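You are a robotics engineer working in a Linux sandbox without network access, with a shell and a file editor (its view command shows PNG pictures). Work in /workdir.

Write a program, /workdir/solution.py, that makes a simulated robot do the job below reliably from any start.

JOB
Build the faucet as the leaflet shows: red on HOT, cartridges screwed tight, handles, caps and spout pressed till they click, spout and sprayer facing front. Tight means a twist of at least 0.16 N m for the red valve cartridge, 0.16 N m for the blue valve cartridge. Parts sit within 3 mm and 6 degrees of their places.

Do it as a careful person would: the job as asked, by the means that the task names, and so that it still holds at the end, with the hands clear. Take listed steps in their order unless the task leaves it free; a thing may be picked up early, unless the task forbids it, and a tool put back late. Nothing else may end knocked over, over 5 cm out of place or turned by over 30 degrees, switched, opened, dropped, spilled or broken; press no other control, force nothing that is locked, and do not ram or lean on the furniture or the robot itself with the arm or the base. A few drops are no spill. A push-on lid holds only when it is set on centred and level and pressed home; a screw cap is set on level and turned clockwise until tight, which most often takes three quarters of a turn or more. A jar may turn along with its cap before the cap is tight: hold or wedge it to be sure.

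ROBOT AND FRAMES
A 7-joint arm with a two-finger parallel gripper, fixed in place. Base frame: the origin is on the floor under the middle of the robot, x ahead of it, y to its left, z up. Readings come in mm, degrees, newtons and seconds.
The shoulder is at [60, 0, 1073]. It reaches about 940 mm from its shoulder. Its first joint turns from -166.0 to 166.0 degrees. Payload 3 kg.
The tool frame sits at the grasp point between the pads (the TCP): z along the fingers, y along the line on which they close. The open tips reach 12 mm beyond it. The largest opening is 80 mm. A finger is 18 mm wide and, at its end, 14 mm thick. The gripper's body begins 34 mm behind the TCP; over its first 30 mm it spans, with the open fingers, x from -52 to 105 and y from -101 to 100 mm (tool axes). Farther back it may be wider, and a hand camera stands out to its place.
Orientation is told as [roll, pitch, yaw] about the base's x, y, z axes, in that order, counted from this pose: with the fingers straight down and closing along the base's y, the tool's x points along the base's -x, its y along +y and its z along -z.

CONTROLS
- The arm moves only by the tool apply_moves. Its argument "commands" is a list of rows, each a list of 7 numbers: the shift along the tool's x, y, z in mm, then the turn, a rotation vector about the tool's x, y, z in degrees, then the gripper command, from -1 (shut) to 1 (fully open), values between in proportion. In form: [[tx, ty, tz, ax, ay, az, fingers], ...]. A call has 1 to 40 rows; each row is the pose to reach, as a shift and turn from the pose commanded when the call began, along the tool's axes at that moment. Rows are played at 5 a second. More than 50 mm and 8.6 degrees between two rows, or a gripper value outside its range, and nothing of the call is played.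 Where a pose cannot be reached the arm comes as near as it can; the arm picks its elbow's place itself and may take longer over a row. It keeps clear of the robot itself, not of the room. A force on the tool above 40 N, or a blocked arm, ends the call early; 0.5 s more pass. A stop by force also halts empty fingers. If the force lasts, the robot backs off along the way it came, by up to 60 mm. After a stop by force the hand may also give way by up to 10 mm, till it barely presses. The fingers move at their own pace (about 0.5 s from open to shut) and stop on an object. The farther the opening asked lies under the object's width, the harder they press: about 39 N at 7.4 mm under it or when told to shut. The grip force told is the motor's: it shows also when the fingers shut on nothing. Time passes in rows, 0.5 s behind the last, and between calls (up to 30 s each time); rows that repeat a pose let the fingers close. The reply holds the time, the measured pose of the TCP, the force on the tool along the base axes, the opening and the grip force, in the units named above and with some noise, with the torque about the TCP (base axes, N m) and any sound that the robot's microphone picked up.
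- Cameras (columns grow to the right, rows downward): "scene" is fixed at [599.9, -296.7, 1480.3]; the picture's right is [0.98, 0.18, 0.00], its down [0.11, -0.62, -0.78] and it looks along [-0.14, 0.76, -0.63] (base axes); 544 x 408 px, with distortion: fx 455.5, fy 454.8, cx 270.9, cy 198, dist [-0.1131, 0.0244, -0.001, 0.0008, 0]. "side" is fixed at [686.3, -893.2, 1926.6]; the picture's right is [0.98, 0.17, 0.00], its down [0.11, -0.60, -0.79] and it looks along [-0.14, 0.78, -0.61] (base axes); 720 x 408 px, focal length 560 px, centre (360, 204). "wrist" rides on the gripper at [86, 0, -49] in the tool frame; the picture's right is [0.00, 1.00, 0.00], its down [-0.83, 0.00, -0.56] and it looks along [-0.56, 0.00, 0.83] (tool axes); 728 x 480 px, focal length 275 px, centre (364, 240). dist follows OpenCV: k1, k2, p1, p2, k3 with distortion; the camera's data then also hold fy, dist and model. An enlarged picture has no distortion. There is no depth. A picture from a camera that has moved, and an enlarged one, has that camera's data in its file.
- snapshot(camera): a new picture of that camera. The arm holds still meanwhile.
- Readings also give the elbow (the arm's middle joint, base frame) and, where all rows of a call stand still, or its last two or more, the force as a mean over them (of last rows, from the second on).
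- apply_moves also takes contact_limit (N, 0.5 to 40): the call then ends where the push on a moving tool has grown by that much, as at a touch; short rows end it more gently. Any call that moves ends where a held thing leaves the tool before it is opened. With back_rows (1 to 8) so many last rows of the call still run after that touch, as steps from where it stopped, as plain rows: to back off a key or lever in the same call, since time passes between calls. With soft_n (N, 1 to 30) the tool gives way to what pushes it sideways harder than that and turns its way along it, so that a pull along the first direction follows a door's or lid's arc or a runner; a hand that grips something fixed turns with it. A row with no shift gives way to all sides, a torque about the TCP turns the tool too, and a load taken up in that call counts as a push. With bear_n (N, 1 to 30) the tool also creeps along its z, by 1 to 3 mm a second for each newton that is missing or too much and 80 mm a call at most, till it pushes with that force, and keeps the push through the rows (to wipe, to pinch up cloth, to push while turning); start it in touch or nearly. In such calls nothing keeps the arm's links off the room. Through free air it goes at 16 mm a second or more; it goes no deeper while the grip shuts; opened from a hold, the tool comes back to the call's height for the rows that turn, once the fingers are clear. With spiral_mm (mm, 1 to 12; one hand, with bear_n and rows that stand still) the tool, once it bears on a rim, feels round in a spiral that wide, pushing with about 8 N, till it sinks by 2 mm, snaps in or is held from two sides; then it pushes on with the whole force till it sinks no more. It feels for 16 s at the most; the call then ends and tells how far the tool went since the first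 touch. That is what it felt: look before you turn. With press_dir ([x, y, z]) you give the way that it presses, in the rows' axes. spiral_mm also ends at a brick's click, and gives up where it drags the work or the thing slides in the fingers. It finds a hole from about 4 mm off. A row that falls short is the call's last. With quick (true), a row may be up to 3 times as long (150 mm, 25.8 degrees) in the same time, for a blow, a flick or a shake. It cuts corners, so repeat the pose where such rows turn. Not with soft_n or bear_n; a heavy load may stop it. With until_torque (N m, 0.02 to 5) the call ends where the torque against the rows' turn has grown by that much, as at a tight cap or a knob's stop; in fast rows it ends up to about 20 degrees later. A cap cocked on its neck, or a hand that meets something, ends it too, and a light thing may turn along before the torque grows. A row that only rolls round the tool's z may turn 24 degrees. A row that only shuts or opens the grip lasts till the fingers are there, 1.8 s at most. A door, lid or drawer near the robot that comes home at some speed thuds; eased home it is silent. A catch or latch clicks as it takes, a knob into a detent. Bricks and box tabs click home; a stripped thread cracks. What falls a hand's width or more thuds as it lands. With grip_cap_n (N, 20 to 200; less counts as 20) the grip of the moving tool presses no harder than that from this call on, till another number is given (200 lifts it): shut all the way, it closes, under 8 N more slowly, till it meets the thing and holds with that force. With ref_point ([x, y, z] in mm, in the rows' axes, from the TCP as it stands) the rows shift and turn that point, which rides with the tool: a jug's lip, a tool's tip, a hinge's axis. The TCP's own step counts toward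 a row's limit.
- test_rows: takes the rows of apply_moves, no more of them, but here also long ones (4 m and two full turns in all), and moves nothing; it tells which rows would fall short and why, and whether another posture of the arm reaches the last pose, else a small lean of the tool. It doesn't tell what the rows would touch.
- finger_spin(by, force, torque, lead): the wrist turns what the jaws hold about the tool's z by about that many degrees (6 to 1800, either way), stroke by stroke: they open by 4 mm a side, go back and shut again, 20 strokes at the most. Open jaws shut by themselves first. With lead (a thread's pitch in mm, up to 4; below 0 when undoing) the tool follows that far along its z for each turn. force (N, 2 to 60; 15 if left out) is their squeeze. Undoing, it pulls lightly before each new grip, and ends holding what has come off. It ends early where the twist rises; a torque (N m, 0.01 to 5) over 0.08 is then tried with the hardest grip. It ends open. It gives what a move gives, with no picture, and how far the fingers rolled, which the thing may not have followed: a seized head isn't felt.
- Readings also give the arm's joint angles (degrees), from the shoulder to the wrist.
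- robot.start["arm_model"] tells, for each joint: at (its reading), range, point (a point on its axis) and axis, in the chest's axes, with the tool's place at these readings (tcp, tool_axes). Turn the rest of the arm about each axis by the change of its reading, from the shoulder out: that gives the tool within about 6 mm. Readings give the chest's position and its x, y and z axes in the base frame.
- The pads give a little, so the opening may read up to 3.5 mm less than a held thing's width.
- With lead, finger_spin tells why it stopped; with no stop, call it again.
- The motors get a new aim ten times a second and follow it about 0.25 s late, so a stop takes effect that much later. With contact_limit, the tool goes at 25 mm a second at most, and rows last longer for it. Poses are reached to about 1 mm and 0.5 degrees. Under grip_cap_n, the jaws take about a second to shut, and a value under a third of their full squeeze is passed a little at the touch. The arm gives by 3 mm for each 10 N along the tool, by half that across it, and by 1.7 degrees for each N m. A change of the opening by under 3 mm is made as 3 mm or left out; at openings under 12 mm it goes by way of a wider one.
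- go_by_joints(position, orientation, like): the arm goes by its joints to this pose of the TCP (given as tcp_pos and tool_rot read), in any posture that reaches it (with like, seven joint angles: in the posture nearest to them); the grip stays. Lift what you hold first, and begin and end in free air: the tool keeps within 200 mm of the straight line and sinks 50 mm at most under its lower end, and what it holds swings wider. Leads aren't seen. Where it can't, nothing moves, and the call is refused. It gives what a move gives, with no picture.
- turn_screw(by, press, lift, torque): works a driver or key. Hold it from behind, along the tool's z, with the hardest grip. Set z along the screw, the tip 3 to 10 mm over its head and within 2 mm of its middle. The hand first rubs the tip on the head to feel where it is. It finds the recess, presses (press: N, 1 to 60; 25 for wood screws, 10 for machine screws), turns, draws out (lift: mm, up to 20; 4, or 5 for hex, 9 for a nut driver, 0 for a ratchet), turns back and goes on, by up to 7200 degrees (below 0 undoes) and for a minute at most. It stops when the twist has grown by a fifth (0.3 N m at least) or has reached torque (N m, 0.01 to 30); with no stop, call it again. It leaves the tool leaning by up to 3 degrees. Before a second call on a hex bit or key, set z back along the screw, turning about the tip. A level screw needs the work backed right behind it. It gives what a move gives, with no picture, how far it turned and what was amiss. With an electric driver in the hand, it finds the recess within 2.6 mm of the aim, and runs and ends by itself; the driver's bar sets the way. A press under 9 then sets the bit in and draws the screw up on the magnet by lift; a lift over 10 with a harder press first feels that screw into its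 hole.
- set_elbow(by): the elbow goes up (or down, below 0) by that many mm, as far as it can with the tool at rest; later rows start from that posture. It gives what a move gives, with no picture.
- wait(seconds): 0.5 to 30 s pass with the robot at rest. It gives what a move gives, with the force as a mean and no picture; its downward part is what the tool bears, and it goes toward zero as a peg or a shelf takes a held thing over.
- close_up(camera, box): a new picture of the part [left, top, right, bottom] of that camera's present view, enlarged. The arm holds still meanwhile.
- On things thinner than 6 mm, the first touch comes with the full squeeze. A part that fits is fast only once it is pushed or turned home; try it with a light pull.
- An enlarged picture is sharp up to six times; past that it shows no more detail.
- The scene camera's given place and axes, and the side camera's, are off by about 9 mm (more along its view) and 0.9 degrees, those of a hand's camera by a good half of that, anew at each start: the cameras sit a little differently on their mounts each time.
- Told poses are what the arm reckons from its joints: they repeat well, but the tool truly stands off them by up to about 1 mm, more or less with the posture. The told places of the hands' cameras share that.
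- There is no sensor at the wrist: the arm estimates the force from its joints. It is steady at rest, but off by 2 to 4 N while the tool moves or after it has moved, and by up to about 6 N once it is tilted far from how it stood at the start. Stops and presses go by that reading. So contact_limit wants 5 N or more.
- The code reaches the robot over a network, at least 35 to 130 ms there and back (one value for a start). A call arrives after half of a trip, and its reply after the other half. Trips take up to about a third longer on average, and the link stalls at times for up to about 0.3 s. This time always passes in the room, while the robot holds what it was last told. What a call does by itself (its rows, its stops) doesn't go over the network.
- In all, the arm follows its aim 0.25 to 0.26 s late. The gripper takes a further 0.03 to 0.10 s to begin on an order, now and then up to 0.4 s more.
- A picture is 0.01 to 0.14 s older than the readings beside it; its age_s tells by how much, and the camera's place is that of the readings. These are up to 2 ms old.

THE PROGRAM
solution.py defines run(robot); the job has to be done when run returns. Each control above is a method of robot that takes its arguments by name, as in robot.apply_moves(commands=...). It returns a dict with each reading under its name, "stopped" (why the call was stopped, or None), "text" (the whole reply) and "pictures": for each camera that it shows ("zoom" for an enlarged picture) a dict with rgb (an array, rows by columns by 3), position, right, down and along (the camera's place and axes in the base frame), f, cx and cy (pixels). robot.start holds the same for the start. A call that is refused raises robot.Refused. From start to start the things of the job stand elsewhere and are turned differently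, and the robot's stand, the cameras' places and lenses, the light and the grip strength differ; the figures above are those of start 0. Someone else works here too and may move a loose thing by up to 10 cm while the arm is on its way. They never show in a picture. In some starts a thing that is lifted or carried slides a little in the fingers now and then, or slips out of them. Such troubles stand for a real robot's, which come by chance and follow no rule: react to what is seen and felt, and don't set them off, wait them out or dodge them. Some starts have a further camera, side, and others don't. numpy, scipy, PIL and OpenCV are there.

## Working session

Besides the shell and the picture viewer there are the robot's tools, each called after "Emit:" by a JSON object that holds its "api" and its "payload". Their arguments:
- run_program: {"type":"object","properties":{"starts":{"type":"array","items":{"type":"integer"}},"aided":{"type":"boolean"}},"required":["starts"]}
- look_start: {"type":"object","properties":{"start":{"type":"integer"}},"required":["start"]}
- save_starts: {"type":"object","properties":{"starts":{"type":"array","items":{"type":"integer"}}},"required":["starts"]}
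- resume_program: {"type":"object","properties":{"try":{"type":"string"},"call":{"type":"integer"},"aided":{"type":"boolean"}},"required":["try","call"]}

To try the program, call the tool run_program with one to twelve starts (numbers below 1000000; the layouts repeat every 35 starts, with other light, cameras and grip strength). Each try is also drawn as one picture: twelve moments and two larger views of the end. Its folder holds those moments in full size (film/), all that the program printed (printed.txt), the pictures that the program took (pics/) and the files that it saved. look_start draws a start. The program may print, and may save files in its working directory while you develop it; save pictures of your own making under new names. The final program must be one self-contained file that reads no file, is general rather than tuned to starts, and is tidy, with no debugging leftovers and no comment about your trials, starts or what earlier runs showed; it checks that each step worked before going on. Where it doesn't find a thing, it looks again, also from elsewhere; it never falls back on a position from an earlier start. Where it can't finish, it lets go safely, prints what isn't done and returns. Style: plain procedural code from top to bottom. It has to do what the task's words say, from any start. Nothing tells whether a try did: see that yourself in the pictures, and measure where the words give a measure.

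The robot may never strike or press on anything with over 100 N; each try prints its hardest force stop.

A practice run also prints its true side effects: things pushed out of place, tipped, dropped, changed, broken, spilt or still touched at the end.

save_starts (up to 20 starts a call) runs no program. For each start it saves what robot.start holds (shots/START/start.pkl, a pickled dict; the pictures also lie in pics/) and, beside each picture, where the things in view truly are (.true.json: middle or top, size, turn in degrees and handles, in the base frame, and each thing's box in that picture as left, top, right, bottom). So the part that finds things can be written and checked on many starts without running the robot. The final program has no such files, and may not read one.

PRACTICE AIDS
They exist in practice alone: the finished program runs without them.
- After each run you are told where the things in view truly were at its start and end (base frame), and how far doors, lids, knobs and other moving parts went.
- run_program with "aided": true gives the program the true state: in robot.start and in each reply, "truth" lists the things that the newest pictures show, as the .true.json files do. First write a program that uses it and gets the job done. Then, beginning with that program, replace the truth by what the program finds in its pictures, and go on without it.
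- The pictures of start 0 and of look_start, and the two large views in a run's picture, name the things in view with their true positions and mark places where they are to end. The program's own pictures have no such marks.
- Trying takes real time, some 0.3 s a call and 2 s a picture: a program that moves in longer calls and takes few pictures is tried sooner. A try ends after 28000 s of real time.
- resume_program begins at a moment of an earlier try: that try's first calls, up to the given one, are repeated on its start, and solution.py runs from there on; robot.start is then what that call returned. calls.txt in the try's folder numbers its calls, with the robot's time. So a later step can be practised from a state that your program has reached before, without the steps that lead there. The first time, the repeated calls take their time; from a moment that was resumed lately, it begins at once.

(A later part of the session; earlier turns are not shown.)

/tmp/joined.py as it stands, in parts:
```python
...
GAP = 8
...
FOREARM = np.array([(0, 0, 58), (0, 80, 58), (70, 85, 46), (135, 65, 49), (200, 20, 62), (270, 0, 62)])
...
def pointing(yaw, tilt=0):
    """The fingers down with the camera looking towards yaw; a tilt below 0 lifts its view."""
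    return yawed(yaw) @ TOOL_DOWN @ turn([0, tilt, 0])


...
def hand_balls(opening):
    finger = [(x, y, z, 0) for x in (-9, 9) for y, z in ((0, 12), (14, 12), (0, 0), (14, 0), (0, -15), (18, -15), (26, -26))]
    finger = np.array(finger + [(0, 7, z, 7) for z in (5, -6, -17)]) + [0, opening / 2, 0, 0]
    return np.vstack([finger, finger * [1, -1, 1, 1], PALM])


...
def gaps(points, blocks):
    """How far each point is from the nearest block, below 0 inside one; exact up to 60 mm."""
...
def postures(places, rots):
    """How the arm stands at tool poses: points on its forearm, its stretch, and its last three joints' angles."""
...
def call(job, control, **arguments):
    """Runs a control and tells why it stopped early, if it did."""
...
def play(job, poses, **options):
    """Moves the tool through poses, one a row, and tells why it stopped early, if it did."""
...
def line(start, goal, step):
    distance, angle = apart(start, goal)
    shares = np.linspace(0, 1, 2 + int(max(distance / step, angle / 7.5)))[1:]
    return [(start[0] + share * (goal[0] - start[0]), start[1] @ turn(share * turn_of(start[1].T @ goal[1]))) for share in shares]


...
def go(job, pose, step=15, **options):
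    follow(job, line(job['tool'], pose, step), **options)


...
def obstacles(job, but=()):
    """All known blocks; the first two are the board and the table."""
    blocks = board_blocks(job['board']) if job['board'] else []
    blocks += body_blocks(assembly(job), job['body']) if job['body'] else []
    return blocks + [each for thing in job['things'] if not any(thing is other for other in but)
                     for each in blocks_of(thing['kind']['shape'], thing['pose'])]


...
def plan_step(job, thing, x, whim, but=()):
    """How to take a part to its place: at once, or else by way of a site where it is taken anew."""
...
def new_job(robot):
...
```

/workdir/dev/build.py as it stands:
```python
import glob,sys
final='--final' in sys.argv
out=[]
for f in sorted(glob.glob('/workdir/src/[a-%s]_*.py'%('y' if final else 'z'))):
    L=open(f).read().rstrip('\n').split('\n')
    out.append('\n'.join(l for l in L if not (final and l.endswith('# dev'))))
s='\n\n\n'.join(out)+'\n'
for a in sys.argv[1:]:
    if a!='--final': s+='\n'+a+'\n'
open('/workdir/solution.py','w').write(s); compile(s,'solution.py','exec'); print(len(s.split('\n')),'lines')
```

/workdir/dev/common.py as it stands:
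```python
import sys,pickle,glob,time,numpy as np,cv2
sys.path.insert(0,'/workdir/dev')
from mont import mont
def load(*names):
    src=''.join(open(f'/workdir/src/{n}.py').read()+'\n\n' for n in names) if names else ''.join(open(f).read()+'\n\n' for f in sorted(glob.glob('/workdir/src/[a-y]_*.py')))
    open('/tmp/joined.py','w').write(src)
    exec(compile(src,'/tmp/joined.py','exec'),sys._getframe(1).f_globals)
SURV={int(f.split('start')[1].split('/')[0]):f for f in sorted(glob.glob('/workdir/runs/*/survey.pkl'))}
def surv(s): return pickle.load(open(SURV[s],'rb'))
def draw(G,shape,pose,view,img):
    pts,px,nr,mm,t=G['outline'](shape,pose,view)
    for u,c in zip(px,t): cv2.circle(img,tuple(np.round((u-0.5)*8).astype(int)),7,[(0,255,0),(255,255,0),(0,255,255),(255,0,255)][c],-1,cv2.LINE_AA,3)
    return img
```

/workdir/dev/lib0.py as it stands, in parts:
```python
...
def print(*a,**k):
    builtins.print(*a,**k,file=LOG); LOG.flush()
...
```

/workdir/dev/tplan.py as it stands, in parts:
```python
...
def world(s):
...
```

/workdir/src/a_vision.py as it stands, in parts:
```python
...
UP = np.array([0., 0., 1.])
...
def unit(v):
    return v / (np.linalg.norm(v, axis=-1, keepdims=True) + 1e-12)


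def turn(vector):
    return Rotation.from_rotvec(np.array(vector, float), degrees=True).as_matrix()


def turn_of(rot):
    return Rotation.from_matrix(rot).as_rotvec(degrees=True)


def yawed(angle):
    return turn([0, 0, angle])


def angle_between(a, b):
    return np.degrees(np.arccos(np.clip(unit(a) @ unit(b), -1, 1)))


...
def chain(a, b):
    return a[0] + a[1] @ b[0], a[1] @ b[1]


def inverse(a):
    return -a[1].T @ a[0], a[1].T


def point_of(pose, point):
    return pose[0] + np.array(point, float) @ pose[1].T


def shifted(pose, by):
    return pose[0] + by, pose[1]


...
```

```bash
cd /workdir; python3 dev/s.py 17
```

```text
017_start1 t 2162.1 END cpu 205 Stopped: the spout would not go down. Not done: red cartridge, blue cartridge, valve cover, valve cover, red handle, blue handle, red cap, blue cap, spout collar, spout, sprayer
  [red cartridge -135 L38] v001_inspect 0.80 t85 | plan spout c23 lean3 stage | v008_inspect 0.71 t84 | plan red cartridge c88 lean2 stage | v009_confirm 0.00 t84 | !! the red cartridge is no longer where it was seen | plan spout c53 lean3 stage | sunk 34.8/34 | sunk 34.9/34 | sunk 34.0/34 | hold 4.9/1.4 | sunk 35.2/34 | sunk 33.9/34 | hold 5.1/1.6 | hold 14.3/4.4 | sunk 35.5/34 | v019_inspect 0.02 t32 | SURVEY | v020_inspect 0.80 t90 | plan spout c22 lean2 stage | v027_inspect 0.80 t90 | plan red cartridge c83 lean0 stage | plan spout c53 lean3 stage | sunk 33.6/34 | sunk 33.5/34 | sunk 32.8/34 | sunk 32.6/34 | sunk 30.9/34 | borne to 30.8 | hold 4.5/1.1 | sunk 32.2/34 | sunk 31.1/34 | hold 5.2/1.4 | sunk 32.0/34 | sunk 31.1/34 | !! the spout would not go down | hold 8.9/3.1 | plan spout c53 lean3 stage | sunk 33.9/34 | sunk 33.2/34 | sunk 32.2/34 | sunk 33.1/34 | sunk 32.1/34 | sunk 32
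017_start2 t 818.2 END cpu 46 
  [valve cover 65 L181] v024_inspect 0.79 t23
  [red handle -135 L219] sunk 13.5/15.6
  [blue handle 65 L271] sunk 13.5/15.6 | sunk 13.3/15.6
  [sprayer 140 L489] sunk 22.0/25.7
017_start3 t 885.4 END cpu 55 
  [valve cover 65 L182] v025_confirm 0.02 t0 | !! the valve cover is no longer where it was seen | v026_inspect 0.05 t116 | SURVEY
  [blue handle 65 L291] sunk 14.1/15.6 | sunk 13.6/15.6
  [blue cap 65 L388] v062_hold 0.41 t0
  [spout collar -35 L428] v064_inspect 0.81 t30 | plan spout collar c70 lean30 final
  [sprayer 140 L511] sunk 22.0/25.7
017_start4 t 838.3 END cpu 46 
  [spout collar -35 L385] sunk 25.4/43.5
  [spout -35 L426] hold 4.4/1.4
  [sprayer 140 L470] sunk 21.2/25.7
017_start5 t 471.2 END cpu 37 Stopped: the hand was stopped: stopped in row 7: the force on the tool passed its limit at 41 N (the readings are from after the stop); the commanded pose is now the measured one. Not done: valve cove
  [valve cover -135 L140] plan spout c8 lean3 stage | !! the spout slipped out of the fingers | !! the hand was stopped: stopped in row 13: the force on the tool passed its limit at 40 N (the readings are from after the stop); the commanded pose is now the measured one | !! the hand was stopped: stopped in row 6: the force on the tool passed its limit at 40 N (the readings are from after the stop); the commanded pose is now the measured one | !! the hand was stopped: stopped in row 7: the force on the tool passed its limit at 40 N (the readings are from after the stop); the commanded pose is now the measured one | !! the hand was stopped: stopped in row 7: the force on the tool passed its limit at 40 N (the readings are from after the stop); the commanded pose is now the measured one | !! the hand was stopped: stopped in row 7: the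 force on the tool passed its limit at 44 N (the readings
017_start6 t 1361.5 END cpu 136 
  [red cartridge -135 L38] v001_inspect 0.86 t84 | !! the red cartridge slipped out of the fingers | SURVEY | v004_inspect 0.88 t83 | plan red cartridge c115 lean8 final | sunk 8.3/9.5
  [valve cover -135 L196] plan spout c46 lean3 stage | plan valve cover c75 lean30 stage | plan spout c65 lean4 stage | sunk 35.9/34 | sunk 36.2/34 | sunk 35.0/34 | hold 5.3/1.3 | sunk 35.7/34 | borne to 2.7 | sunk 36.3/34 | sunk 35.8/34 | sunk 35.6/34 | sunk 32.3/34 | !! the spout would not go down | hold 12.2/3.4 | plan spout c65 lean4 stage | sunk 35.8/34 | sunk 36.4/34 | !! the valve cover slipped out of the fingers
  [valve cover 65 L505] SURVEY
  [red handle -135 L558] sunk 15.1/15.6 | sunk 15.3/15.6
  [blue cap 65 L705] sunk 5.7/5.5
  [spout collar -35 L756] v102_inspect 0.83 t24
  [spout -35 L795] hold 9.0/3.3
```

View /workdir/runs/017_start1/film.png

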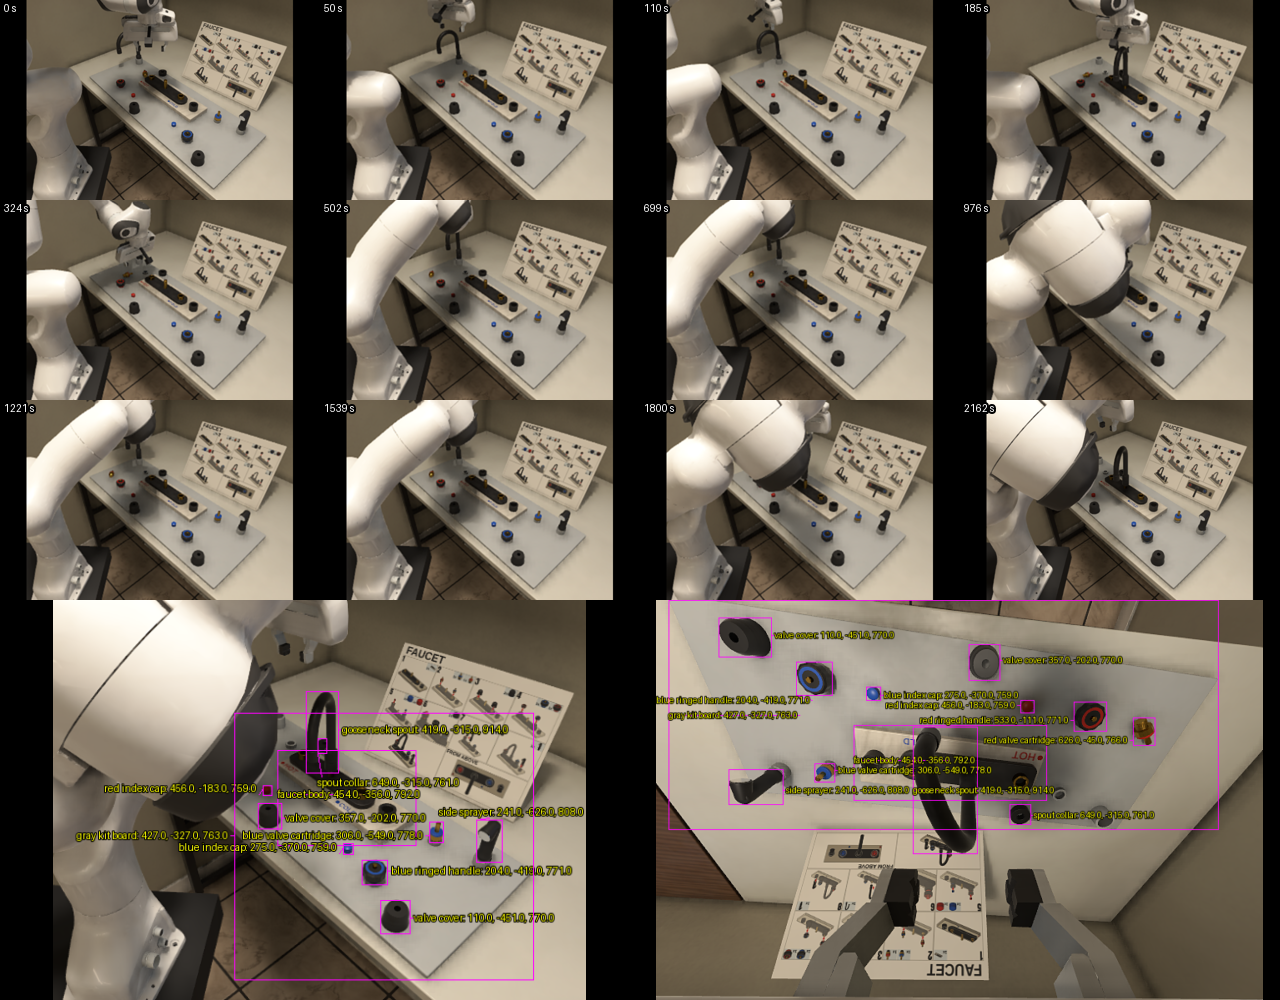

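```bash
cd /workdir && sed -n '1,175p' runs/017_start1/log.txt | grep -v "^      \." | cut -c1-170; sed -n '140,175p' runs/017_start5/log.txt | cut -c1-220
```

```text
calibrate [ 452.9 -356.1  752.6] 0.73 [-0.85  1.7  -5.28  0.15  0.25  0.03]
body [ 452.9 -356.1  752.6] [   0.    0. -137.] board [ 426. -327.  753.] [  -0.    -0.  -137.7]
  thing spout [ 733. -143.  890.] tilt 2 0.90
  thing sprayer [ 245. -632.  826.] tilt 4 0.60
  thing red handle [ 533. -111.  774.] tilt 3 0.66
  thing blue cartridge [ 304. -551.  777.] tilt 5 0.66
  thing blue handle [ 203. -419.  772.] tilt 3 0.64
  thing red cartridge [ 631. -223.  766.] tilt 85 0.60
  thing red cap [ 456. -183.  760.] tilt 5 0.95
  thing blue cap [ 274. -370.  758.] tilt 3 0.93
  thing valve cover [ 109. -451.  770.] tilt 2 0.92
  thing spout collar [ 649. -315.  762.] tilt 6 0.85
  thing valve cover [ 356. -201.  772.] tilt 4 0.76
scene 0.81 [-4.8  0.9  5.   0.1 -0.2 -0.7]
===== red cartridge -135 54.9
   v001_inspect.jpg red cartridge score 0.80 foot [ 605.2 -226.9  764.9] tilt 84.7
   v002_inspect.jpg spout score 0.79 foot [ 764.1 -176.2  751.8] tilt 2.7
   PLAN spout cost 23 grip [  0.  -35.8 205.6] lean 3 stage [ 479. -332.  808.] [   0.    0. -107.]
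   v003_confirm.jpg spout score 0.91 foot [ 762.6 -174.6  751.8] tilt 1.9
   v004_confirm.jpg spout score 0.90 foot [ 763.1 -175.   752.4] tilt 2.2
   hold moved [2.  0.5]
   v005_hold.jpg spout score 0.89 foot [ 764.7 -174.6  803.3] tilt 2.8
   placing cost 1 lean 0
   site moved [0. 0. 0.] 0
   body stays 0.71 [0.7 0.2]
   scene 0.81
   hold moved [1.  0.5]
   v007_hold.jpg spout score 0.84 foot [ 478.6 -332.1  844.3] tilt 0.4
   aim 1.2 0.4 1
   sunk to 0.4 of 24.4
   v008_inspect.jpg red cartridge score 0.71 foot [ 604.9 -226.6  764.8] tilt 84.3
   PLAN red cartridge cost 88 grip [-5.5  0.  25.2] lean 2 stage [599. -38. 766.] [ 0. 90.  0.]
   v009_confirm.jpg red cartridge score 0.00 foot [ 605.1 -226.8  764.8] tilt 84.3
TROUBLE the red cartridge is no longer where it was seen
   v010_inspect.jpg spout score 0.72 foot [ 478.1 -331.6  807. ] tilt 2.9
   PLAN spout cost 53 grip [  0.  -35.8 205.6] lean 3 stage [ 764. -176.  752.] [  -0.   -0. -108.]
   v011_confirm.jpg spout score 0.87 foot [ 477.  -331.9  806.8] tilt 2.6
   v012_confirm.jpg spout score 0.88 foot [ 477.7 -332.6  807.5] tilt 2.9
   hold moved [1.3 0.4]
   v013_hold.jpg spout score 0.82 foot [ 476.6 -330.9  845.6] tilt 2.5
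   placing cost 0 lean 0
   hold moved [1.6 0.5]
   v014_hold.jpg spout score 0.82 foot [ 765.5 -176.5  801.6] tilt 0.9
   aim 1.7 0.9 0
   sunk to 34.8 of 34
   hold moved [1.5 0.5]
   v015_hold.jpg spout score 0.84 foot [ 765.2 -176.1  799.9] tilt 0.6
   aim 0.4 0.6 0
   sunk to 34.9 of 34
   sunk to 34.0 of 34
   hold moved [4.9 1.4]
   v016_hold.jpg spout score 0.82 foot [ 764.5 -178.8  800.3] tilt 1.4
   aim 2.1 1.4 1
   sunk to 35.2 of 34
   sunk to 33.9 of 34
   hold moved [5.1 1.6]
   v017_hold.jpg spout score 0.85 foot [ 766.8 -173.9  801.1] tilt 1.5
   aim 4.1 1.6 1
   hold moved [14.3  4.4]
   v018_hold.jpg spout score 0.92 foot [ 777.4 -179.8  799.8] tilt 4.5
   aim 3.5 4.5 2
   sunk to 35.5 of 34
   sunk to 1.4 of 34
   v019_inspect.jpg red cartridge score 0.02 foot [ 641.2 -213.3  754.7] tilt 31.5
===== valve cover -135 367.2
      . apply 2  t 368.6 [574.0, -17.2, 860.8] F [-0.3, 0.2, -1.5] w 80.0 j [ 4 30 -3] [ 0 30  0]  
      . apply 21  t 373.5 [418.9, 429.9, 984.0] F [-0.2, 0.3, 0.5] w 80.0 j [-20  35  56] [17 35 54]  
      . apply 19  t 378.0 [619.9, 344.7, 1022.3] F [-2.2, -0.1, 0.1] w 80.0 j [ -9  63 -64] [  0  62 -70]  
   v017_inspect.jpg valve cover score 0.86 foot [597.1 462.2 751.5] tilt 0.0
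      . apply 14  t 384.8 [538.3, 348.0, 1092.3] F [0.0, -0.2, 0.5] w 80.0 j [-3 66  2] [ 0 66  0]  
      . apply 18  t 389.1 [687.0, 288.6, 1064.4] F [-1.2, -0.6, 0.1] w 80.0 j [   3   76 -103] [ -15   77 -109]  
   v018_inspect.jpg spout score 0.67 foot [654.4 397.4 751.3] tilt 2.9
   PLAN spout cost 8 grip [  0.  -35.8 205.6] lean 3 stage [575.  83. 807.] [ -0.  -0. -60.]
      . apply 2  t 407.2 [686.8, 288.7, 1063.9] F [-1.4, -0.7, 0.4] w 37.4 j [   3   76 -103] [ -15   77 -109]  
      . apply 25  t 412.8 [606.3, 398.8, 999.9] F [-0.8, 0.0, 0.4] w 37.4 j [-5 58 40] [ 2 58 38]  
   v019_confirm.jpg spout score 0.91 foot [650.9 398.4 751.4] tilt 1.5
      . apply 2  t 414.0 [606.1, 398.8, 984.2] F [-0.6, -0.2, 2.4] w 37.4 j [-6 56 40] [ 2 56 38]  
      . apply 1  t 414.8 [607.2, 399.1, 985.1] F [-1.3, 0.4, 0.2] w 37.4 j [-6 57 40] [ 3 57 38]  
      . apply 1  t 415.6 [607.2, 399.1, 985.1] F [-1.5, -0.1, -0.2] w 37.4 j [-6 57 40] [ 3 56 38]  
      . apply 1  t 416.4 [606.3, 398.8, 984.7] F [-0.1, -0.6, 0.5] w 37.4 j [-6 56 40] [ 2 55 38]  
      . apply 8 {'contact_limit': 9} t 418.6 [608.2, 398.1, 954.5] F [-0.7, 0.8, 1.2] w 37.4 j [-6 52 40] [ 3 52 38]  
      . apply 1  t 419.5 [607.9, 399.9, 954.6] F [0.1, -0.3, 0.4] w 37.4 j [-6 53 40] [ 3 53 38]  
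      . apply 1  t 420.3 [609.0, 398.3, 954.8] F [-1.7, 0.3, 0.3] w 37.4 j [-6 53 40] [ 2 53 37]  
      . apply 1  t 421.1 [608.3, 399.6, 955.5] F [-0.6, -0.1, 0.5] w 37.4 j [-6 53 40] [ 2 53 38]  
      . apply 1  t 421.9 [607.8, 398.0, 954.5] F [-1.8, -0.4, 1.6] w 37.4 j [-6 53 40] [ 2 52 38]  
   v020_confirm.jpg spout score 0.90 foot [653.  398.5 752.3] tilt 2.4
      . apply 2  t 423.3 [607.8, 398.1, 954.7] F [-0.8, 1.4, 1.1] w 20.6 j [-6 53 41] [ 3 53 38]  
      . apply 7  t 425.0 [608.7, 398.3, 998.3] F [-1.2, -0.5, -2.5] w 0.0 j [-5 58 39] [ 2 57 37] stopped in row 7: the held thing left the tool; the commanded pose is now the measured one ['stopped in row 7: the held th
TROUBLE the spout slipped out of the fingers
      . apply 2  t 426.0 [608.6, 398.5, 998.0] F [-0.7, -0.4, -1.7] w 15.9 j [-5 58 39] [ 2 58 37]  
      . apply 5  t 427.6 [606.7, 398.2, 1038.6] F [-0.3, 1.0, -1.1] w 15.9 j [-5 62 39] [ 2 62 37]  
      . apply 2  t 429.0 [606.8, 398.1, 1038.4] F [-0.3, 1.0, -0.9] w 79.5 j [-5 62 39] [ 2 62 37]  
      . apply 13  t 432.2 [598.2, 462.8, 919.8] F [-0.1, 1.3, 2.2] w 79.5 j [-12  55   7] [ 3 55  2] stopped in row 13: the force on the tool passed its limit at 40 N (the readings are from after the stop); the commanded
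TROUBLE the hand was stopped: stopped in row 13: the force on the tool passed its limit at 40 N (the readings are from after the stop); the commanded pose is now the measured one
      . apply 5  t 433.8 [596.4, 464.0, 960.2] F [-0.9, 0.5, -1.0] w 79.5 j [-10  59   6] [ 2 59  1]  ['stops so far: 1, the hardest at 40 N']
      . apply 7  t 435.7 [593.5, 461.5, 924.3] F [-0.4, 2.9, 1.0] w 79.5 j [-10  57   6] [ 1 57  1] stopped in row 6: the force on the tool passed its limit at 40 N (the readings are from after the stop); the commanded p
TROUBLE the hand was stopped: stopped in row 6: the force on the tool passed its limit at 40 N (the readings are from after the stop); the commanded pose is now the measured one
      . apply 5  t 437.3 [593.6, 461.8, 964.3] F [-1.6, 0.2, -1.1] w 79.5 j [-9 61  5] [ 1 61  1]  ['stops so far: 2, the hardest at 40 N']
      . apply 7  t 439.2 [594.1, 462.6, 925.1] F [-0.6, 3.0, 2.2] w 79.5 j [-10  55   5] [ 1 55  0] stopped in row 7: the force on the tool passed its limit at 40 N (the readings are from after the stop); the commanded p
TROUBLE the hand was stopped: stopped in row 7: the force on the tool passed its limit at 40 N (the readings are from after the stop); the commanded pose is now the measured one
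```

```bash
cd /workdir && cat dev/tplan.py; sed -n 1,30p dev/reach.py; grep -n "slipped" -B14 runs/017_start6/log.txt | cut -c1-200 | grep -v "apply 1  t"
```

```text
import sys; sys.path.insert(0,'/workdir/dev')
from common import *
from reach import LAY
load('a_vision','b_find','c_plan')
MID={'cartridge':(0,0,26.5),'handle':(0,0,19.5),'cap':(0,0,7),'cover':(0,0,18),'collar':(0,0,9),'spout':(0,-57.2,110),'sprayer':(0,-8.4,56.5)}
def world(s):
    T=list(LAY[s]); g=lambda n:[t for t in T if t['name']==n][0]
    body=(np.array([*g('faucet body')['centre'][:2],752.]),yawed(g('faucet body')['yaw']))
    sp=g('gooseneck spout'); a=np.array(sp['centre'])-yawed(sp['yaw'])@turn([3,0,0])@MID['spout']; y=g('side sprayer'); b=np.array(y['centre'])-yawed(y['yaw'])@MID['sprayer']
    Rb=yawed(np.degrees(np.arctan2((b-a)[1],(b-a)[0]))+np.degrees(np.arctan2(20,690))); board=(np.array([*(b-Rb@[340,100,0])[:2],752.]),Rb)
    if any(t['name']=='gray kit board' for t in T): board=(np.array([*g('gray kit board')['centre'][:2],752.]),yawed(g('gray kit board')['yaw']))
    things=[]
    for k,x in STEPS:
        n=k['name']; c=[t for t in T if all(w in t['name'] for w in n.split()) and (n!='spout' or 'goose' in t['name'])]
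        if not c: print('missing',n); continue
        t=c[0]; T=[u for u in T if u is not t]; c=np.array(t['centre'])
        if k is SPOUT: R=yawed(t['yaw'])@turn([3,0,0])
        elif k is SPRAYER: R=yawed(t['yaw'])
        elif 'cartr' in n and t['tilt']>60:
            st=min((point_of(board,(x0,80,0)) for x0 in(-240,240)),key=lambda p:np.linalg.norm(p-c)); d=st-c
            R=yawed(np.degrees(np.arctan2(d[1],d[0])))@turn([0,t['tilt'],0])
        elif t['tilt']>60: R=yawed(t['yaw'])@turn([0,t['tilt'],0])
        else:
            l=point_of(inverse(board),c); out=np.array([0,np.sign(l[1]),0]) if abs(l[1])-165>abs(l[0])-420 else np.array([np.sign(l[0]),0,0])
            R=board[1]@turn(t['tilt']*np.cross(UP,out))
        things.append(dict(kind=k,pose=(c-R@MID[n.split()[-1]],R),rise=50,x=x))
    return body,board,things
if __name__=='__main__':
  for s in (list(map(int,sys.argv[1:])) or range(35)):
    body,board,things=world(s); shape=list(BODY); line='%d'%s; t0=time.time()
    B=board_blocks(board)
    for x in (HOT,COLD):
        c=strain_of([(point_of(body,(x,0,64)),pointing(bearing_of(body[0])+a)) for a in range(-105,196,15)],hand_balls(42),B+body_blocks(shape,body)+sum([blocks_of(t['kind']['shape'],t['pose']) for t in things[2:]],[]))
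        if not np.isfinite(c).all(): line+=' spin%d:%s'%(x,''.join('.' if np.isfinite(v) else 'X' for v in c))
    while things:
        th=things.pop(0); k=th['kind']
        blocks=B+body_blocks(shape,body)+sum([blocks_of(t['kind']['shape'],t['pose']) for t in things],[])
        for n in range(3):
            try: g,site=plan_transfer(th,th['x'],body,board,blocks,lambda sh:np.zeros(sh))
            except Trouble: line+=' !!%s'%k['name']; break
            tool=chain(th['pose'],g); l1=angle_between(tool[1][:,2],-UP); l2=angle_between(chain(site['pose'],g)[1][:,2],-UP)
            if th['cost']>75 or l1>20 or l2>20 or not site['final'] or k is SPOUT: line+=' | %s %d l%d/%d'%(k['name'],th['cost'],l1,l2)+(' g(%d,%d) cam(%d,%d)'%(*g[0][1:],*(g[1][:2,0]*9.9)) if not k['round'] else '')+('' if site['final'] else ' STAGE')
            if site['final']: break
            th=dict(th,pose=site['pose'],rise=site['hover'])
        shape+=[dict(p,at=p['at']+[th['x'],0,k['home']]) for p in k['shape']]
    print(line,'t%d'%(time.time()-t0),flush=True)
import json,glob,numpy as np
LAY={}
for s in range(35):
    T={}
    for f in glob.glob(f'/workdir/shots/{s}/pics/*.true.json'):
        for t in json.load(open(f))['things']: T[(t['name'],tuple(t['centre']))]=t
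    LAY[s]=list(T.values())
def Rz(a): a=np.radians(a); return np.array([[np.cos(a),-np.sin(a)],[np.sin(a),np.cos(a)]])
if __name__=='__main__':
  for s,T in LAY.items():
    g=lambda n:[t for t in T if t['name']==n]
    r=lambda p:np.hypot(p[0]-60,p[1]); be=lambda p:np.degrees(np.arctan2(p[1],p[0]-60))
    w=lambda a:(a+180)%360-180
    b=g('faucet body')[0]; P=[b['centre'][:2]+Rz(b['yaw'])@[x,0] for x in(-135,-35,65,140)]
    sp=g('gooseneck spout')[0]; st=sp['centre'][:2]+Rz(sp['yaw'])@[0,62]
    y=g('side sprayer')[0]
    print(s,'hot/post/cold/holder',[int(r(p)) for p in P],'back-vs-radial post %4d holder %4d'%(w(b['yaw']+90-be(P[1])),w(b['yaw']+90-be(P[3]))),'| stem r %d ang %d'%(r(st),w(sp['yaw']+90-be(st))),'| sprayer r %d ang %d'%(r(y['centre']),w(y['yaw']+90-be(y['centre']))),'| carts',[(int(r(t['centre'])),t['tilt']) for t in g('red valve cartridge')+g('blue valve cartridge')],'cov',[(int(r(t['centre'])),t['tilt']) for t in g('valve cover')+g('spout collar')])
45-      . apply 16  t 99.2 [387.4, 665.6, 816.0] F [0.7, -3.8, 0.4] w 43.0 j [ -41   76 -166] [   0   69 -181]  
46-   v002_confirm.jpg red cartridge score 0.76 foot [374.7 635.  764. ] tilt 84.3
47-      . apply 2  t 100.2 [387.6, 663.0, 801.1] F [1.1, 0.5, 0.7] w 43.0 j [ -42   75 -166] [   0   67 -181]  
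51-      . apply 8 {'contact_limit': 9} t 104.7 [385.6, 659.6, 771.7] F [1.4, -0.8, 1.3] w 43.0 j [ -42   72 -166] [   0   65 -181]  
56-   v003_confirm.jpg red cartridge score 0.58 foot [374.9 635.  764. ] tilt 84.2
57-      . apply 2  t 109.0 [385.6, 658.3, 772.2] F [1.8, -0.6, 0.9] w 26.4 j [ -42   72 -165] [   0   64 -181]  
58-      . apply 7  t 111.2 [385.6, 659.3, 821.9] F [-0.2, -3.0, -0.2] w 0.0 j [ -43   76 -165] [   0   68 -181] stopped in row 7: the held thing left the tool; the commanded pose is now the measured 
59:TROUBLE the red cartridge slipped out of the fingers
--
451-      . apply 18  t 848.8 [482.7, 285.2, 827.0] F [0.7, -2.1, 1.1] w 58.7 j [ 54  55 -36] [ 0 37  0]  
452-   v054_confirm.jpg valve cover score 0.77 foot [476.4 280.9 752.7] tilt 0.2
453-      . apply 2  t 849.9 [480.3, 283.5, 811.1] F [0.6, -0.6, -0.9] w 58.7 j [ 56  53 -37] [ 0 35  0]  
457-      . apply 8 {'contact_limit': 9} t 854.6 [477.8, 281.8, 782.4] F [-0.2, -0.2, -0.5] w 58.7 j [ 59  51 -38] [ 0 31  0]  
462-   v055_confirm.jpg valve cover score 0.88 foot [476.8 281.4 752.6] tilt 0.1
463-      . apply 2  t 859.0 [476.9, 281.3, 782.4] F [-0.5, -1.4, -0.3] w 42.9 j [ 59  51 -39] [ 0 31  0]  
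464-      . apply 7  t 860.3 [477.6, 281.0, 815.5] F [0.1, -2.2, -1.0] w 0.0 j [ 56  53 -37] [ 0 34  0] stopped in row 5: the held thing left the tool; the commanded pose is now the measured one ['sto
465:TROUBLE the valve cover slipped out of the fingers
```

```bash
cd /workdir && python3 - <<'E'
import pickle
s=pickle.load(open('shots/0/start.pkl','rb'))
print([j['range'] for j in s['arm_model']['joints']] if 'joints' in s['arm_model'] else s['arm_model'])
t=open('dev/tplan.py').read()
t=t[:t.index("if __name__")].replace("load('a_vision','b_find','c_plan')","load()")+'''
def mkjob(s):
    body,board,things=world(s)
    return dict(body=body,board=board,things=things,built=[],held=None,stands={t['kind']['name']:t['pose'][0]*[1,1,0]+752*UP for t in things[-2:]})
def clearance(job,th,plan):
    tool=chain(th['pose'],plan['grasp']); balls=hand_balls(th['kind']['width']+2*GAP); B=obstacles(job,[th])[2:]
    links=postures(tool[0][None],tool[1][None])[0][0]
    return min((gaps(point_of(tool,balls[:,:3]),B)-balls[:,3]).min(),(gaps(links,B)-FOREARM[:,2]).min())
if __name__=='__main__':
  for s in (list(map(int,sys.argv[1:])) or range(35)):
    job=mkjob(s); line='%d'%s; t0=time.time()
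    while job['things']:
        th=job['things'][0]; k=th['kind']
        plan=plan_step(job,th,th['x'],0)
        if not np.isfinite(plan['cost']): line+=' | !!%s'%k['name']
        elif plan['cost']>100 or not plan['site']['final']:
            tool=chain(th['pose'],plan['grasp'])
            line+=' | %s c%d l%d room%d%s'%(k['name'],plan['cost'],angle_between(tool[1][:,2],-UP),clearance(job,th,plan),'' if plan['site']['final'] else ' STAGE')
        if plan['cost']>130 and k['round']:
            sp=job['things'][-2]; old=sp['pose']; cs=[]
            for yaw in range(0,360,30):
                sp['pose']=old[0],yawed(yaw)@old[1]; cs.append(plan_step(job,th,th['x'],0)['cost'])
            sp['pose']=old; line+=' swivel '+' '.join('%.0f'%c for c in cs)+' none %.0f'%plan_step(job,th,th['x'],0,[sp])['cost']
        job['things'].pop(0); job['built'].append((k,th['x']))
    print(line,'t%d'%(time.time()-t0),flush=True)
'''
open('dev/tplan.py','w').write(t)
E
(timeout 570 python3 dev/tplan.py $(seq 0 2 34) > /tmp/a.txt 2>&1 &  timeout 570 python3 dev/tplan.py $(seq 1 2 33) > /tmp/b.txt 2>&1; wait); cat /tmp/a.txt /tmp/b.txt | sort -n
```

```text
{'at': [61.45, -19.21, 1.0, 147.94, 0.44, 51.22, 62.13], 'range': [[-164.0, 164.0], [-99.0, 99.0], [-164.0, 164.0], [6.0, 174.0], [-164.0, 164.0], [-33.0, 179.0], [-209.0, 119.0]], 'point': [[60.0, 0.0, 0.0], [60.0, 0.0, 0.0], [10.3, -91.3, 298.4], [46.3, -22.2, 325.5], [209.9, 288.5, 149.7], [209.9, 288.5, 149.7], [251.1, 366.4, 42.7]], 'axis': [[0.0, 0.0, 1.0], [-0.8784, 0.4779, 0.0], [-0.1572, -0.289, 0.9443], [-0.8862, 0.4634, -0.0057], [0.3647, 0.6896, -0.6256], [-0.8839, 0.4676, 0.0002], [0.0002, 0.0009, -1.0]], 'slides': [False, False, False, False, False, False, False], 'tcp': [251.1, 366.5, -57.3], 'tool_axes': [[-1.0, 0.0002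, -0.0002], [0.0002, 1.0, 0.0009], [0.0002, 0.0009, -1.0]]}
0 t19
1 t21
2 t18
3 t14
4 t19
5 | !!valve cover swivel inf 65 59 43 33 33 34 36 41 49 inf inf none 29 t41
6 | red cartridge c110 l9 room14 | !!valve cover swivel inf inf inf inf 129 127 127 129 133 inf inf inf none 81 t75
7 | spout c73 l18 room63 STAGE | sprayer c79 l5 room63 STAGE t19
8 | blue cartridge c119 l15 room5 | !!valve cover swivel inf 74 52 43 43 42 42 42 50 80 inf inf none 41 t35
9 t14
10 | spout c66 l25 room63 STAGE t18
11 | red cartridge c215 l14 room3 STAGE swivel 215 inf inf 220 208 206 206 206 206 207 208 210 none 201 t119
12 t19
13 | blue cartridge c211 l0 room8 STAGE swivel 212 208 206 206 206 206 206 206 206 206 206 206 none 206 t149
14 t17
15 t12
16 t18
17 t13
18 t15
19 t15
20 | red cartridge c212 l0 room12 STAGE swivel 213 238 inf inf 215 202 201 200 199 199 199 199 none 195 t127
21 t14
22 | spout c68 l18 room63 STAGE t16
23 t17
24 t16
26 t16
28 t16
30 | !!valve cover swivel inf 104 99 88 85 85 85 87 93 inf inf inf none 52 t39
32 | !!valve cover swivel inf inf inf inf inf inf inf inf inf inf inf inf none inf | spout collar c102 l13 room63 t32
34 t17
```

```bash
cd /workdir && ls src && cat > /tmp/exp.py <<'E'
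def run(robot):
    job = new_job(robot)
    def show(tag, goal):
        print(tag, (job['tool'][0]-goal[0]).round(2), turn_of(job['tool'][1] @ goal[1].T).round(2))
    go(job, shifted(job['tool'], 100*UP), 32)
    for p, yaw in (((608, 200, 1060), -20), ((450, 450, 960), 60), ((300, 600, 960), 30)):
        goal = np.array(p, float), pointing(yaw)
        go(job, shifted(goal, 30*UP), 32); show('above', shifted(goal, 30*UP))
        go(job, goal, 4); show('arrive', goal)
        for i in range(3):
            call(job, 'wait', seconds=0.5); show('wait', goal)
        for i in range(4):
            go(job, goal, 8); show('correct', goal)
        for i in range(2):
            play(job, [job['tool']]); show('zero row', goal)
        for i in range(3):
            play(job, [goal]*4); show('correct x4', goal)
        for i in range(3):
            play(job, [((job['tool'][0]+goal[0])/2, goal[1])]); show('half', goal)
        g = job['tool']
        for k in range(1, 4):
            play(job, [shifted(job['tool'], -UP*h) for h in (1, 2, 3)], contact_limit=6); show('down', shifted(g, -3*k*UP))
        print()
E
python3 dev/build.py "$(cat /tmp/exp.py)"
```

```text
a_vision.py
b_find.py
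c_plan.py
d_move.py
e_look.py
f_job.py
z_dev.py
1588 lines
```

Emit:
{"api": "run_program", "payload": {"starts": [0]}}

```text
start 0: the program ran to its end; ended at 74 s after 61 calls; force stops 0; side effects: none; picture: runs/018_start0/film.png
truly, at the start (base frame, mm): faucet body middle [549.0, 473.0, 792.0], turned -46.0 degrees; valve cover middle [240.0, 472.0, 764.0], turned 133.0 degrees; valve cover middle [477.0, 382.0, 770.0], turned -149.0 degrees; spout collar middle [243.0, 610.0, 761.0], turned 36.0 degrees; side sprayer middle [822.0, 264.0, 808.0], turned -46.0 degrees; red valve cartridge middle [412.0, 674.0, 778.0], turned -46.0 degrees; red ringed handle middle [303.0, 549.0, 771.0], turned -46.0 degrees; red index cap middle [383.0, 455.0, 759.0], turned 20.0 degrees; blue valve cartridge middle [744.0, 327.0, 778.0], turned -46.0 degrees; blue ringed handle middle [614.0, 224.0, 771.0], turned -46.0 degrees; blue index cap middle [554.0, 258.0, 759.0], turned -126.0 degrees; gooseneck spout middle [320.0, 739.0, 860.0], turned -46.0 degrees; gray kit board middle [520.0, 445.0, 763.0], turned -46.0 degrees
truly, at the end (base frame, mm): faucet body middle [549.0, 473.0, 792.0], turned -46.0 degrees; valve cover middle [240.0, 472.0, 764.0], turned 133.0 degrees; valve cover middle [477.0, 382.0, 770.0], turned -149.0 degrees; spout collar middle [243.0, 610.0, 761.0], turned 36.0 degrees; side sprayer middle [822.0, 264.0, 808.0], turned -46.0 degrees; red valve cartridge middle [412.0, 674.0, 778.0], turned -46.0 degrees; red ringed handle middle [303.0, 549.0, 771.0], turned -46.0 degrees; red index cap middle [383.0, 455.0, 759.0], turned 20.0 degrees; blue valve cartridge middle [744.0, 327.0, 778.0], turned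 -46.0 degrees; blue ringed handle middle [614.0, 224.0, 771.0], turned -46.0 degrees; blue index cap middle [554.0, 258.0, 759.0], turned -126.0 degrees; gooseneck spout middle [320.0, 739.0, 860.0], turned -46.0 degrees; gray kit board middle [520.0, 445.0, 763.0], turned -46.0 degrees
0.1 0.6] [ 0.16  0.15 -0.  ]
arrive [-0.2  0.5 -0.9] [ 0.13  0.06 -0.  ]
wait [-0.3  0.5 -0.8] [ 0.13  0.06 -0.  ]
wait [-0.3  0.5 -0.8] [ 0.13  0.06 -0.  ]
wait [-0.3  0.5 -0.8] [ 0.13  0.06 -0.  ]
correct [-0.2 -0.3  0.3] [-0.35 -0.09 -0.  ]
correct [-0.2  0.4  0.4] [ 0.13  0.06 -0.  ]
correct [ 0.1 -0.5 -0.6] [ 0.13  0.06 -0.  ]
correct [-0.3  0.7  0.4] [ 0.13  0.06 -0.  ]
zero row [-0.2  0.6  0.4] [ 0.13  0.06 -0.  ]
zero row [-0.2  0.6  0.4] [ 0.13  0.06 -0.  ]
correct x4 [ 0.  -0.5 -0.7] [-0.3  -0.53 -0.  ]
correct x4 [-0.3  0.6  0.4] [ 0.13  0.06 -0.  ]
correct x4 [ 0.  -0.5  0.4] [ 0.13  0.06 -0.  ]
half [-0.1 -0.4 -0.9] [-0.35 -0.09 -0.  ]
half [-0.1 -0.6  0.2] [ 0.13  0.06 -0.  ]
half [0.5 0.8 0.1] [ 0.13  0.06 -0.  ]
down [ 0.3 -0.4 -0.3] [0. 0. 0.]
down [ 0.4 -0.7  0.2] [0. 0. 0.]
down [ 0.1 -0.8  0.4] [0. 0. 0.]

above [-0.6  0.4 -0.6] [-0.36 -0.02  0.  ]
arrive [ 0.7  0.1 -0.4] [ 0.19  0.12 -0.2 ]
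wait [ 0.7  0.2 -0.2] [ 0.27  0.07 -0.2 ]
wait [ 0.7  0.2 -0.3] [ 0.19  0.12 -0.2 ]
wait [ 0.6  0.2 -0.3] [ 0.19  0.12 -0.2 ]
correct [-0.2 -0.1  0. ] [0.27 0.07 0.3 ]
correct [-0.2  0.   0. ] [-0.27 -0.07 -0.2 ]
correct [-0.1 -0.2  0.2] [-0.22  0.01 -0.2 ]
correct [ 0.  -0.3  0.2] [0.27 0.07 0.3 ]
zero row [ 0.  -0.3  0.2] [0.27 0.07 0.3 ]
zero row [ 0.  -0.3  0.2] [0.27 0.07 0.3 ]
correct x4 [-0.1 -0.3  0.2] [0.27 0.07 0.3 ]
correct x4 [ 0.6  1.  -0.5] [-0.27 -0.07 -0.2 ]
correct x4 [-0.5 -0.1 -0.1] [-0.27 -0.07 -0.2 ]
half [-0.4 -0.3 -0.1] [ 0.27  0.07 -0.2 ]
half [ 0.7 -0.3  0. ] [0.27 0.07 0.3 ]
half [ 0.6 -0.2 -0.1] [-0.27 -0.07  0.3 ]
down [-1.   0.   0.6] [0. 0. 0.]
down [-0.8  0.1  0.3] [0. 0. 0.]
down [-0.8  0.1 -0.1] [0. 0. 0.]

above [1.7 1.1 0.1] [-0.2  -0.46 -0.6 ]
arrive [-0.8 -0.9 -0.3] [ 0.09  0.05 -0.  ]
wait [-0.7 -0.7  0.1] [0.17 0.1  0.  ]
wait [-0.7 -0.7  0. ] [0.17 0.1  0.  ]
wait [-0.7 -0.7  0. ] [0.17 0.1  0.  ]
correct [ 0.1  0.6 -0.1] [0.17 0.1  0.  ]
correct [-0.3  0.   0. ] [-0.22 -0.01  0.3 ]
correct [ 0.  -0.2 -0.2] [-0.22 -0.01  0.3 ]
correct [ 0.  -0.4 -0.2] [ 0.31  0.06 -0.2 ]
zero row [ 0.  -0.3 -0.2] [ 0.31  0.06 -0.2 ]
zero row [ 0.  -0.3 -0.2] [ 0.31  0.06 -0.2 ]
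correct x4 [0.1 0.4 0.4] [-0.22 -0.01 -0.2 ]
correct x4 [-0.1  0.3  0.2] [0.31 0.06 0.3 ]
correct x4 [-0.1 -0.1 -0.6] [-0.22 -0.01 -0.2 ]
half [-0.1 -0.3  0.3] [-0.22 -0.01 -0.2 ]
half [-0.3 -0.5 -0.1] [0.31 0.06 0.3 ]
half [-0.3 -0.4 -0.2] [ 0.31  0.06 -0.2 ]
down [0.  0.1 0.4] [0. 0. 0.]
down [0.2 0.  0.2] [0. 0. 0.]
down [ 0.3  0.4 -0.4] [0. 0. 0.]
```

```bash
cd /workdir && cat > /tmp/exp.py <<'E'
def run(robot):
    job = new_job(robot)
    M = robot.start['arm_model']
    def fk():
        R = np.eye(3)
        for a, q0, q in zip(M['axis'], M['at'], job['reading']['joint angles']):
            R = R @ turn(unit(np.array(a)) * (q - q0))
        return R @ Rotation.from_matrix(np.array(M['tool_axes']).T).as_matrix()
    cmd = [job['tool']]
    def to(poses, **o):
        rows = [[*s, *turn_of(r), 1] for s, r in (chain(inverse(cmd[0]), p) for p in poses)]
        call(job, 'apply_moves', commands=np.array(rows).tolist(), **o); cmd[0] = poses[-1]
    def cam():
        p = robot.snapshot(camera='wrist')['pictures']['wrist']
        R = Rotation.from_matrix(np.array([p['right'], p['down'], p['along']]).T).as_matrix()
        return chain((np.array(p['position']), R), inverse(job['lenses']['wrist']['pose']))
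    to(line(cmd[0], shifted(cmd[0], 100*UP), 32))
    for p, yaw in (((608, 200, 1100), -20), ((450, 450, 1050), 60), ((300, 600, 1050), 30)):
        goal = np.array(p, float), pointing(yaw)
        to(line(cmd[0], goal, 32))
        c = cam()
        print('cam', (c[0]-job['tool'][0]).round(2), 'rot cam', turn_of(c[1] @ goal[1].T).round(2), 'fk', turn_of(fk() @ goal[1].T).round(2), 'read', turn_of(job['tool'][1] @ goal[1].T).round(2))
        for gain in (0, 1, 0.5):
            out = []
            for k in range(7):
                e = (job['tool'][0] - goal[0]) * [1, 1, 0]
                to(line(cmd[0], shifted(cmd[0], -gain * e - 4 * UP), 2))
                out.append((job['tool'][0] - goal[0])[:2].round(1).tolist())
            print('gain', gain, out)
            c = cam()
            print('   rot cam', turn_of(c[1] @ goal[1].T).round(2), 'fk', turn_of(fk() @ goal[1].T).round(2), 'read', turn_of(job['tool'][1] @ goal[1].T).round(2))
    print(job['reading']['text'])
E
python3 dev/build.py "$(cat /tmp/exp.py)"
```

```text
1597 lines
```

Emit:
{"api": "run_program", "payload": {"starts": [0]}}

```text
start 0: the program ran to its end; ended at 89 s after 79 calls; force stops 0; side effects: none; picture: runs/019_start0/film.png
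truly, at the start (base frame, mm): faucet body middle [549.0, 473.0, 792.0], turned -46.0 degrees; valve cover middle [240.0, 472.0, 764.0], turned 133.0 degrees; valve cover middle [477.0, 382.0, 770.0], turned -149.0 degrees; spout collar middle [243.0, 610.0, 761.0], turned 36.0 degrees; side sprayer middle [822.0, 264.0, 808.0], turned -46.0 degrees; red valve cartridge middle [412.0, 674.0, 778.0], turned -46.0 degrees; red ringed handle middle [303.0, 549.0, 771.0], turned -46.0 degrees; red index cap middle [383.0, 455.0, 759.0], turned 20.0 degrees; blue valve cartridge middle [744.0, 327.0, 778.0], turned -46.0 degrees; blue ringed handle middle [614.0, 224.0, 771.0], turned -46.0 degrees; blue index cap middle [554.0, 258.0, 759.0], turned -126.0 degrees; gooseneck spout middle [320.0, 739.0, 860.0], turned -46.0 degrees; gray kit board middle [520.0, 445.0, 763.0], turned -46.0 degrees
truly, at the end (base frame, mm): faucet body middle [549.0, 473.0, 792.0], turned -46.0 degrees; valve cover middle [240.0, 472.0, 764.0], turned 133.0 degrees; valve cover middle [477.0, 382.0, 770.0], turned -149.0 degrees; spout collar middle [243.0, 610.0, 761.0], turned 36.0 degrees; side sprayer middle [822.0, 264.0, 808.0], turned -46.0 degrees; red valve cartridge middle [412.0, 674.0, 778.0], turned -46.0 degrees; red ringed handle middle [303.0, 549.0, 771.0], turned -46.0 degrees; red index cap middle [383.0, 455.0, 759.0], turned 20.0 degrees; blue valve cartridge middle [744.0, 327.0, 778.0], turned -46.0 degrees; blue ringed handle middle [614.0, 224.0, 771.0], turned -46.0 degrees; blue index cap middle [554.0, 258.0, 759.0], turned -126.0 degrees; gooseneck spout middle [320.0, 739.0, 860.0], turned -46.0 degrees; gray kit board middle [520.0, 445.0, 763.0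], turned -46.0 degrees
cam [-0.37  0.02 -0.53] rot cam [ 0.05  0.21 -0.15] fk [ 0.11  0.19 -0.08] read [ 0.07  0.19 -0.2 ]
gain 0 [[0.0, -0.3], [0.1, 0.1], [-0.2, 0.0], [0.0, -0.1], [0.2, 0.2], [0.1, 0.2], [0.0, 0.3]]
   rot cam [ 0.07  0.18 -0.16] fk [ 0.13  0.12 -0.2 ] read [ 0.16  0.15 -0.2 ]
gain 1 [[-0.1, -0.1], [-0.1, 0.0], [-0.2, 0.1], [0.3, -1.0], [0.3, 0.5], [0.0, 0.5], [0.2, -0.7]]
   rot cam [ 0.05  0.18 -0.15] fk [ 0.15  0.04 -0.1 ] read [ 0.13  0.06 -0.2 ]
gain 0.5 [[0.4, -0.5], [-0.8, -0.1], [0.1, -0.1], [0.0, 0.1], [-0.2, 0.0], [-0.1, -0.2], [0.0, -0.2]]
   rot cam [ 0.06  0.16 -0.13] fk [ 0.12  0.12 -0.05] read [ 0.13  0.06 -0.2 ]
cam [-0.02  0.2  -0.41] rot cam [-0.02 -0.29  0.01] fk [-0.1  -0.22  0.1 ] read [-0.01 -0.22  0.1 ]
gain 0 [[0.3, -0.1], [0.2, -0.3], [0.1, -0.2], [0.2, -0.4], [0.3, -0.2], [0.4, -0.2], [0.3, -0.1]]
   rot cam [ 0.01 -0.26 -0.15] fk [-0.04 -0.16 -0.19] read [ 0.04 -0.14 -0.1 ]
gain 1 [[-0.7, -0.4], [0.7, 0.5], [-0.2, 0.0], [0.0, -0.1], [0.2, -0.1], [0.3, 0.0], [-0.7, -0.1]]
   rot cam [ 0.   -0.28 -0.14] fk [ 0.02 -0.11 -0.11] read [ 0.04 -0.14 -0.1 ]
gain 0.5 [[-0.5, -0.1], [0.0, 0.0], [-0.1, 0.1], [0.1, 0.1], [0.2, 0.2], [0.2, 0.3], [0.2, 0.4]]
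   rot cam [ 0.04 -0.27 -0.14] fk [-0.02 -0.17 -0.16] read [ 0.04 -0.14 -0.1 ]
cam [-0.05  0.03 -0.12] rot cam [-0.27  0.01 -0.07] fk [-0.21  0.01 -0.15] read [-0.22 -0.01 -0.2 ]
gain 0 [[0.1, 0.1], [0.5, 0.0], [0.0, 0.1], [0.1, 0.2], [0.2, 0.0], [0.1, 0.1], [0.1, 0.3]]
   rot cam [-0.22  0.03  0.03] fk [-0.09  0.04  0.03] read [-0.19  0.12  0.  ]
gain 1 [[0.3, -0.7], [0.3, 0.0], [-0.7, 0.8], [-0.1, -0.6], [0.1, 0.6], [0.1, -0.1], [0.1, -0.1]]
   rot cam [-0.23  0.04  0.04] fk [-0.25  0.17  0.01] read [-0.19  0.12  0.  ]
gain 0.5 [[0.0, -0.3], [0.1, 0.1], [0.1, 0.0], [0.2, 0.0], [0.2, 0.4], [-0.2, 0.4], [0.2, -0.6]]
   rot cam [-0.22  0.06  0.02] fk [-0.16  0.06 -0.07] read [-0.19  0.12  0.  ]
clock: 89.2
tcp_pos: [300.2, 599.4, 966.1]
tool_rot: [-0.1, 0.2, 30.0]
contact_force: [-0.9, 0.7, 1.2]
torque: [0.03, -0.03, 0.32]
grip_width: 80.0
finger_force: 0.1
joint angles: [70.2, 22.9, -2.3, 103.0, 1.1, 54.3, 37.5]
elbow: [131.0, 186.2, 1332.0]
joints allow a turn about the tool's z of: [90.0, -280.0]
chest position: [-0.0, 0.2, 1073.2]
chest axes: [[1.0, 0.0, 0.0], [0.0, 1.0, 0.0], [0.0, 0.0, 1.0]]
```

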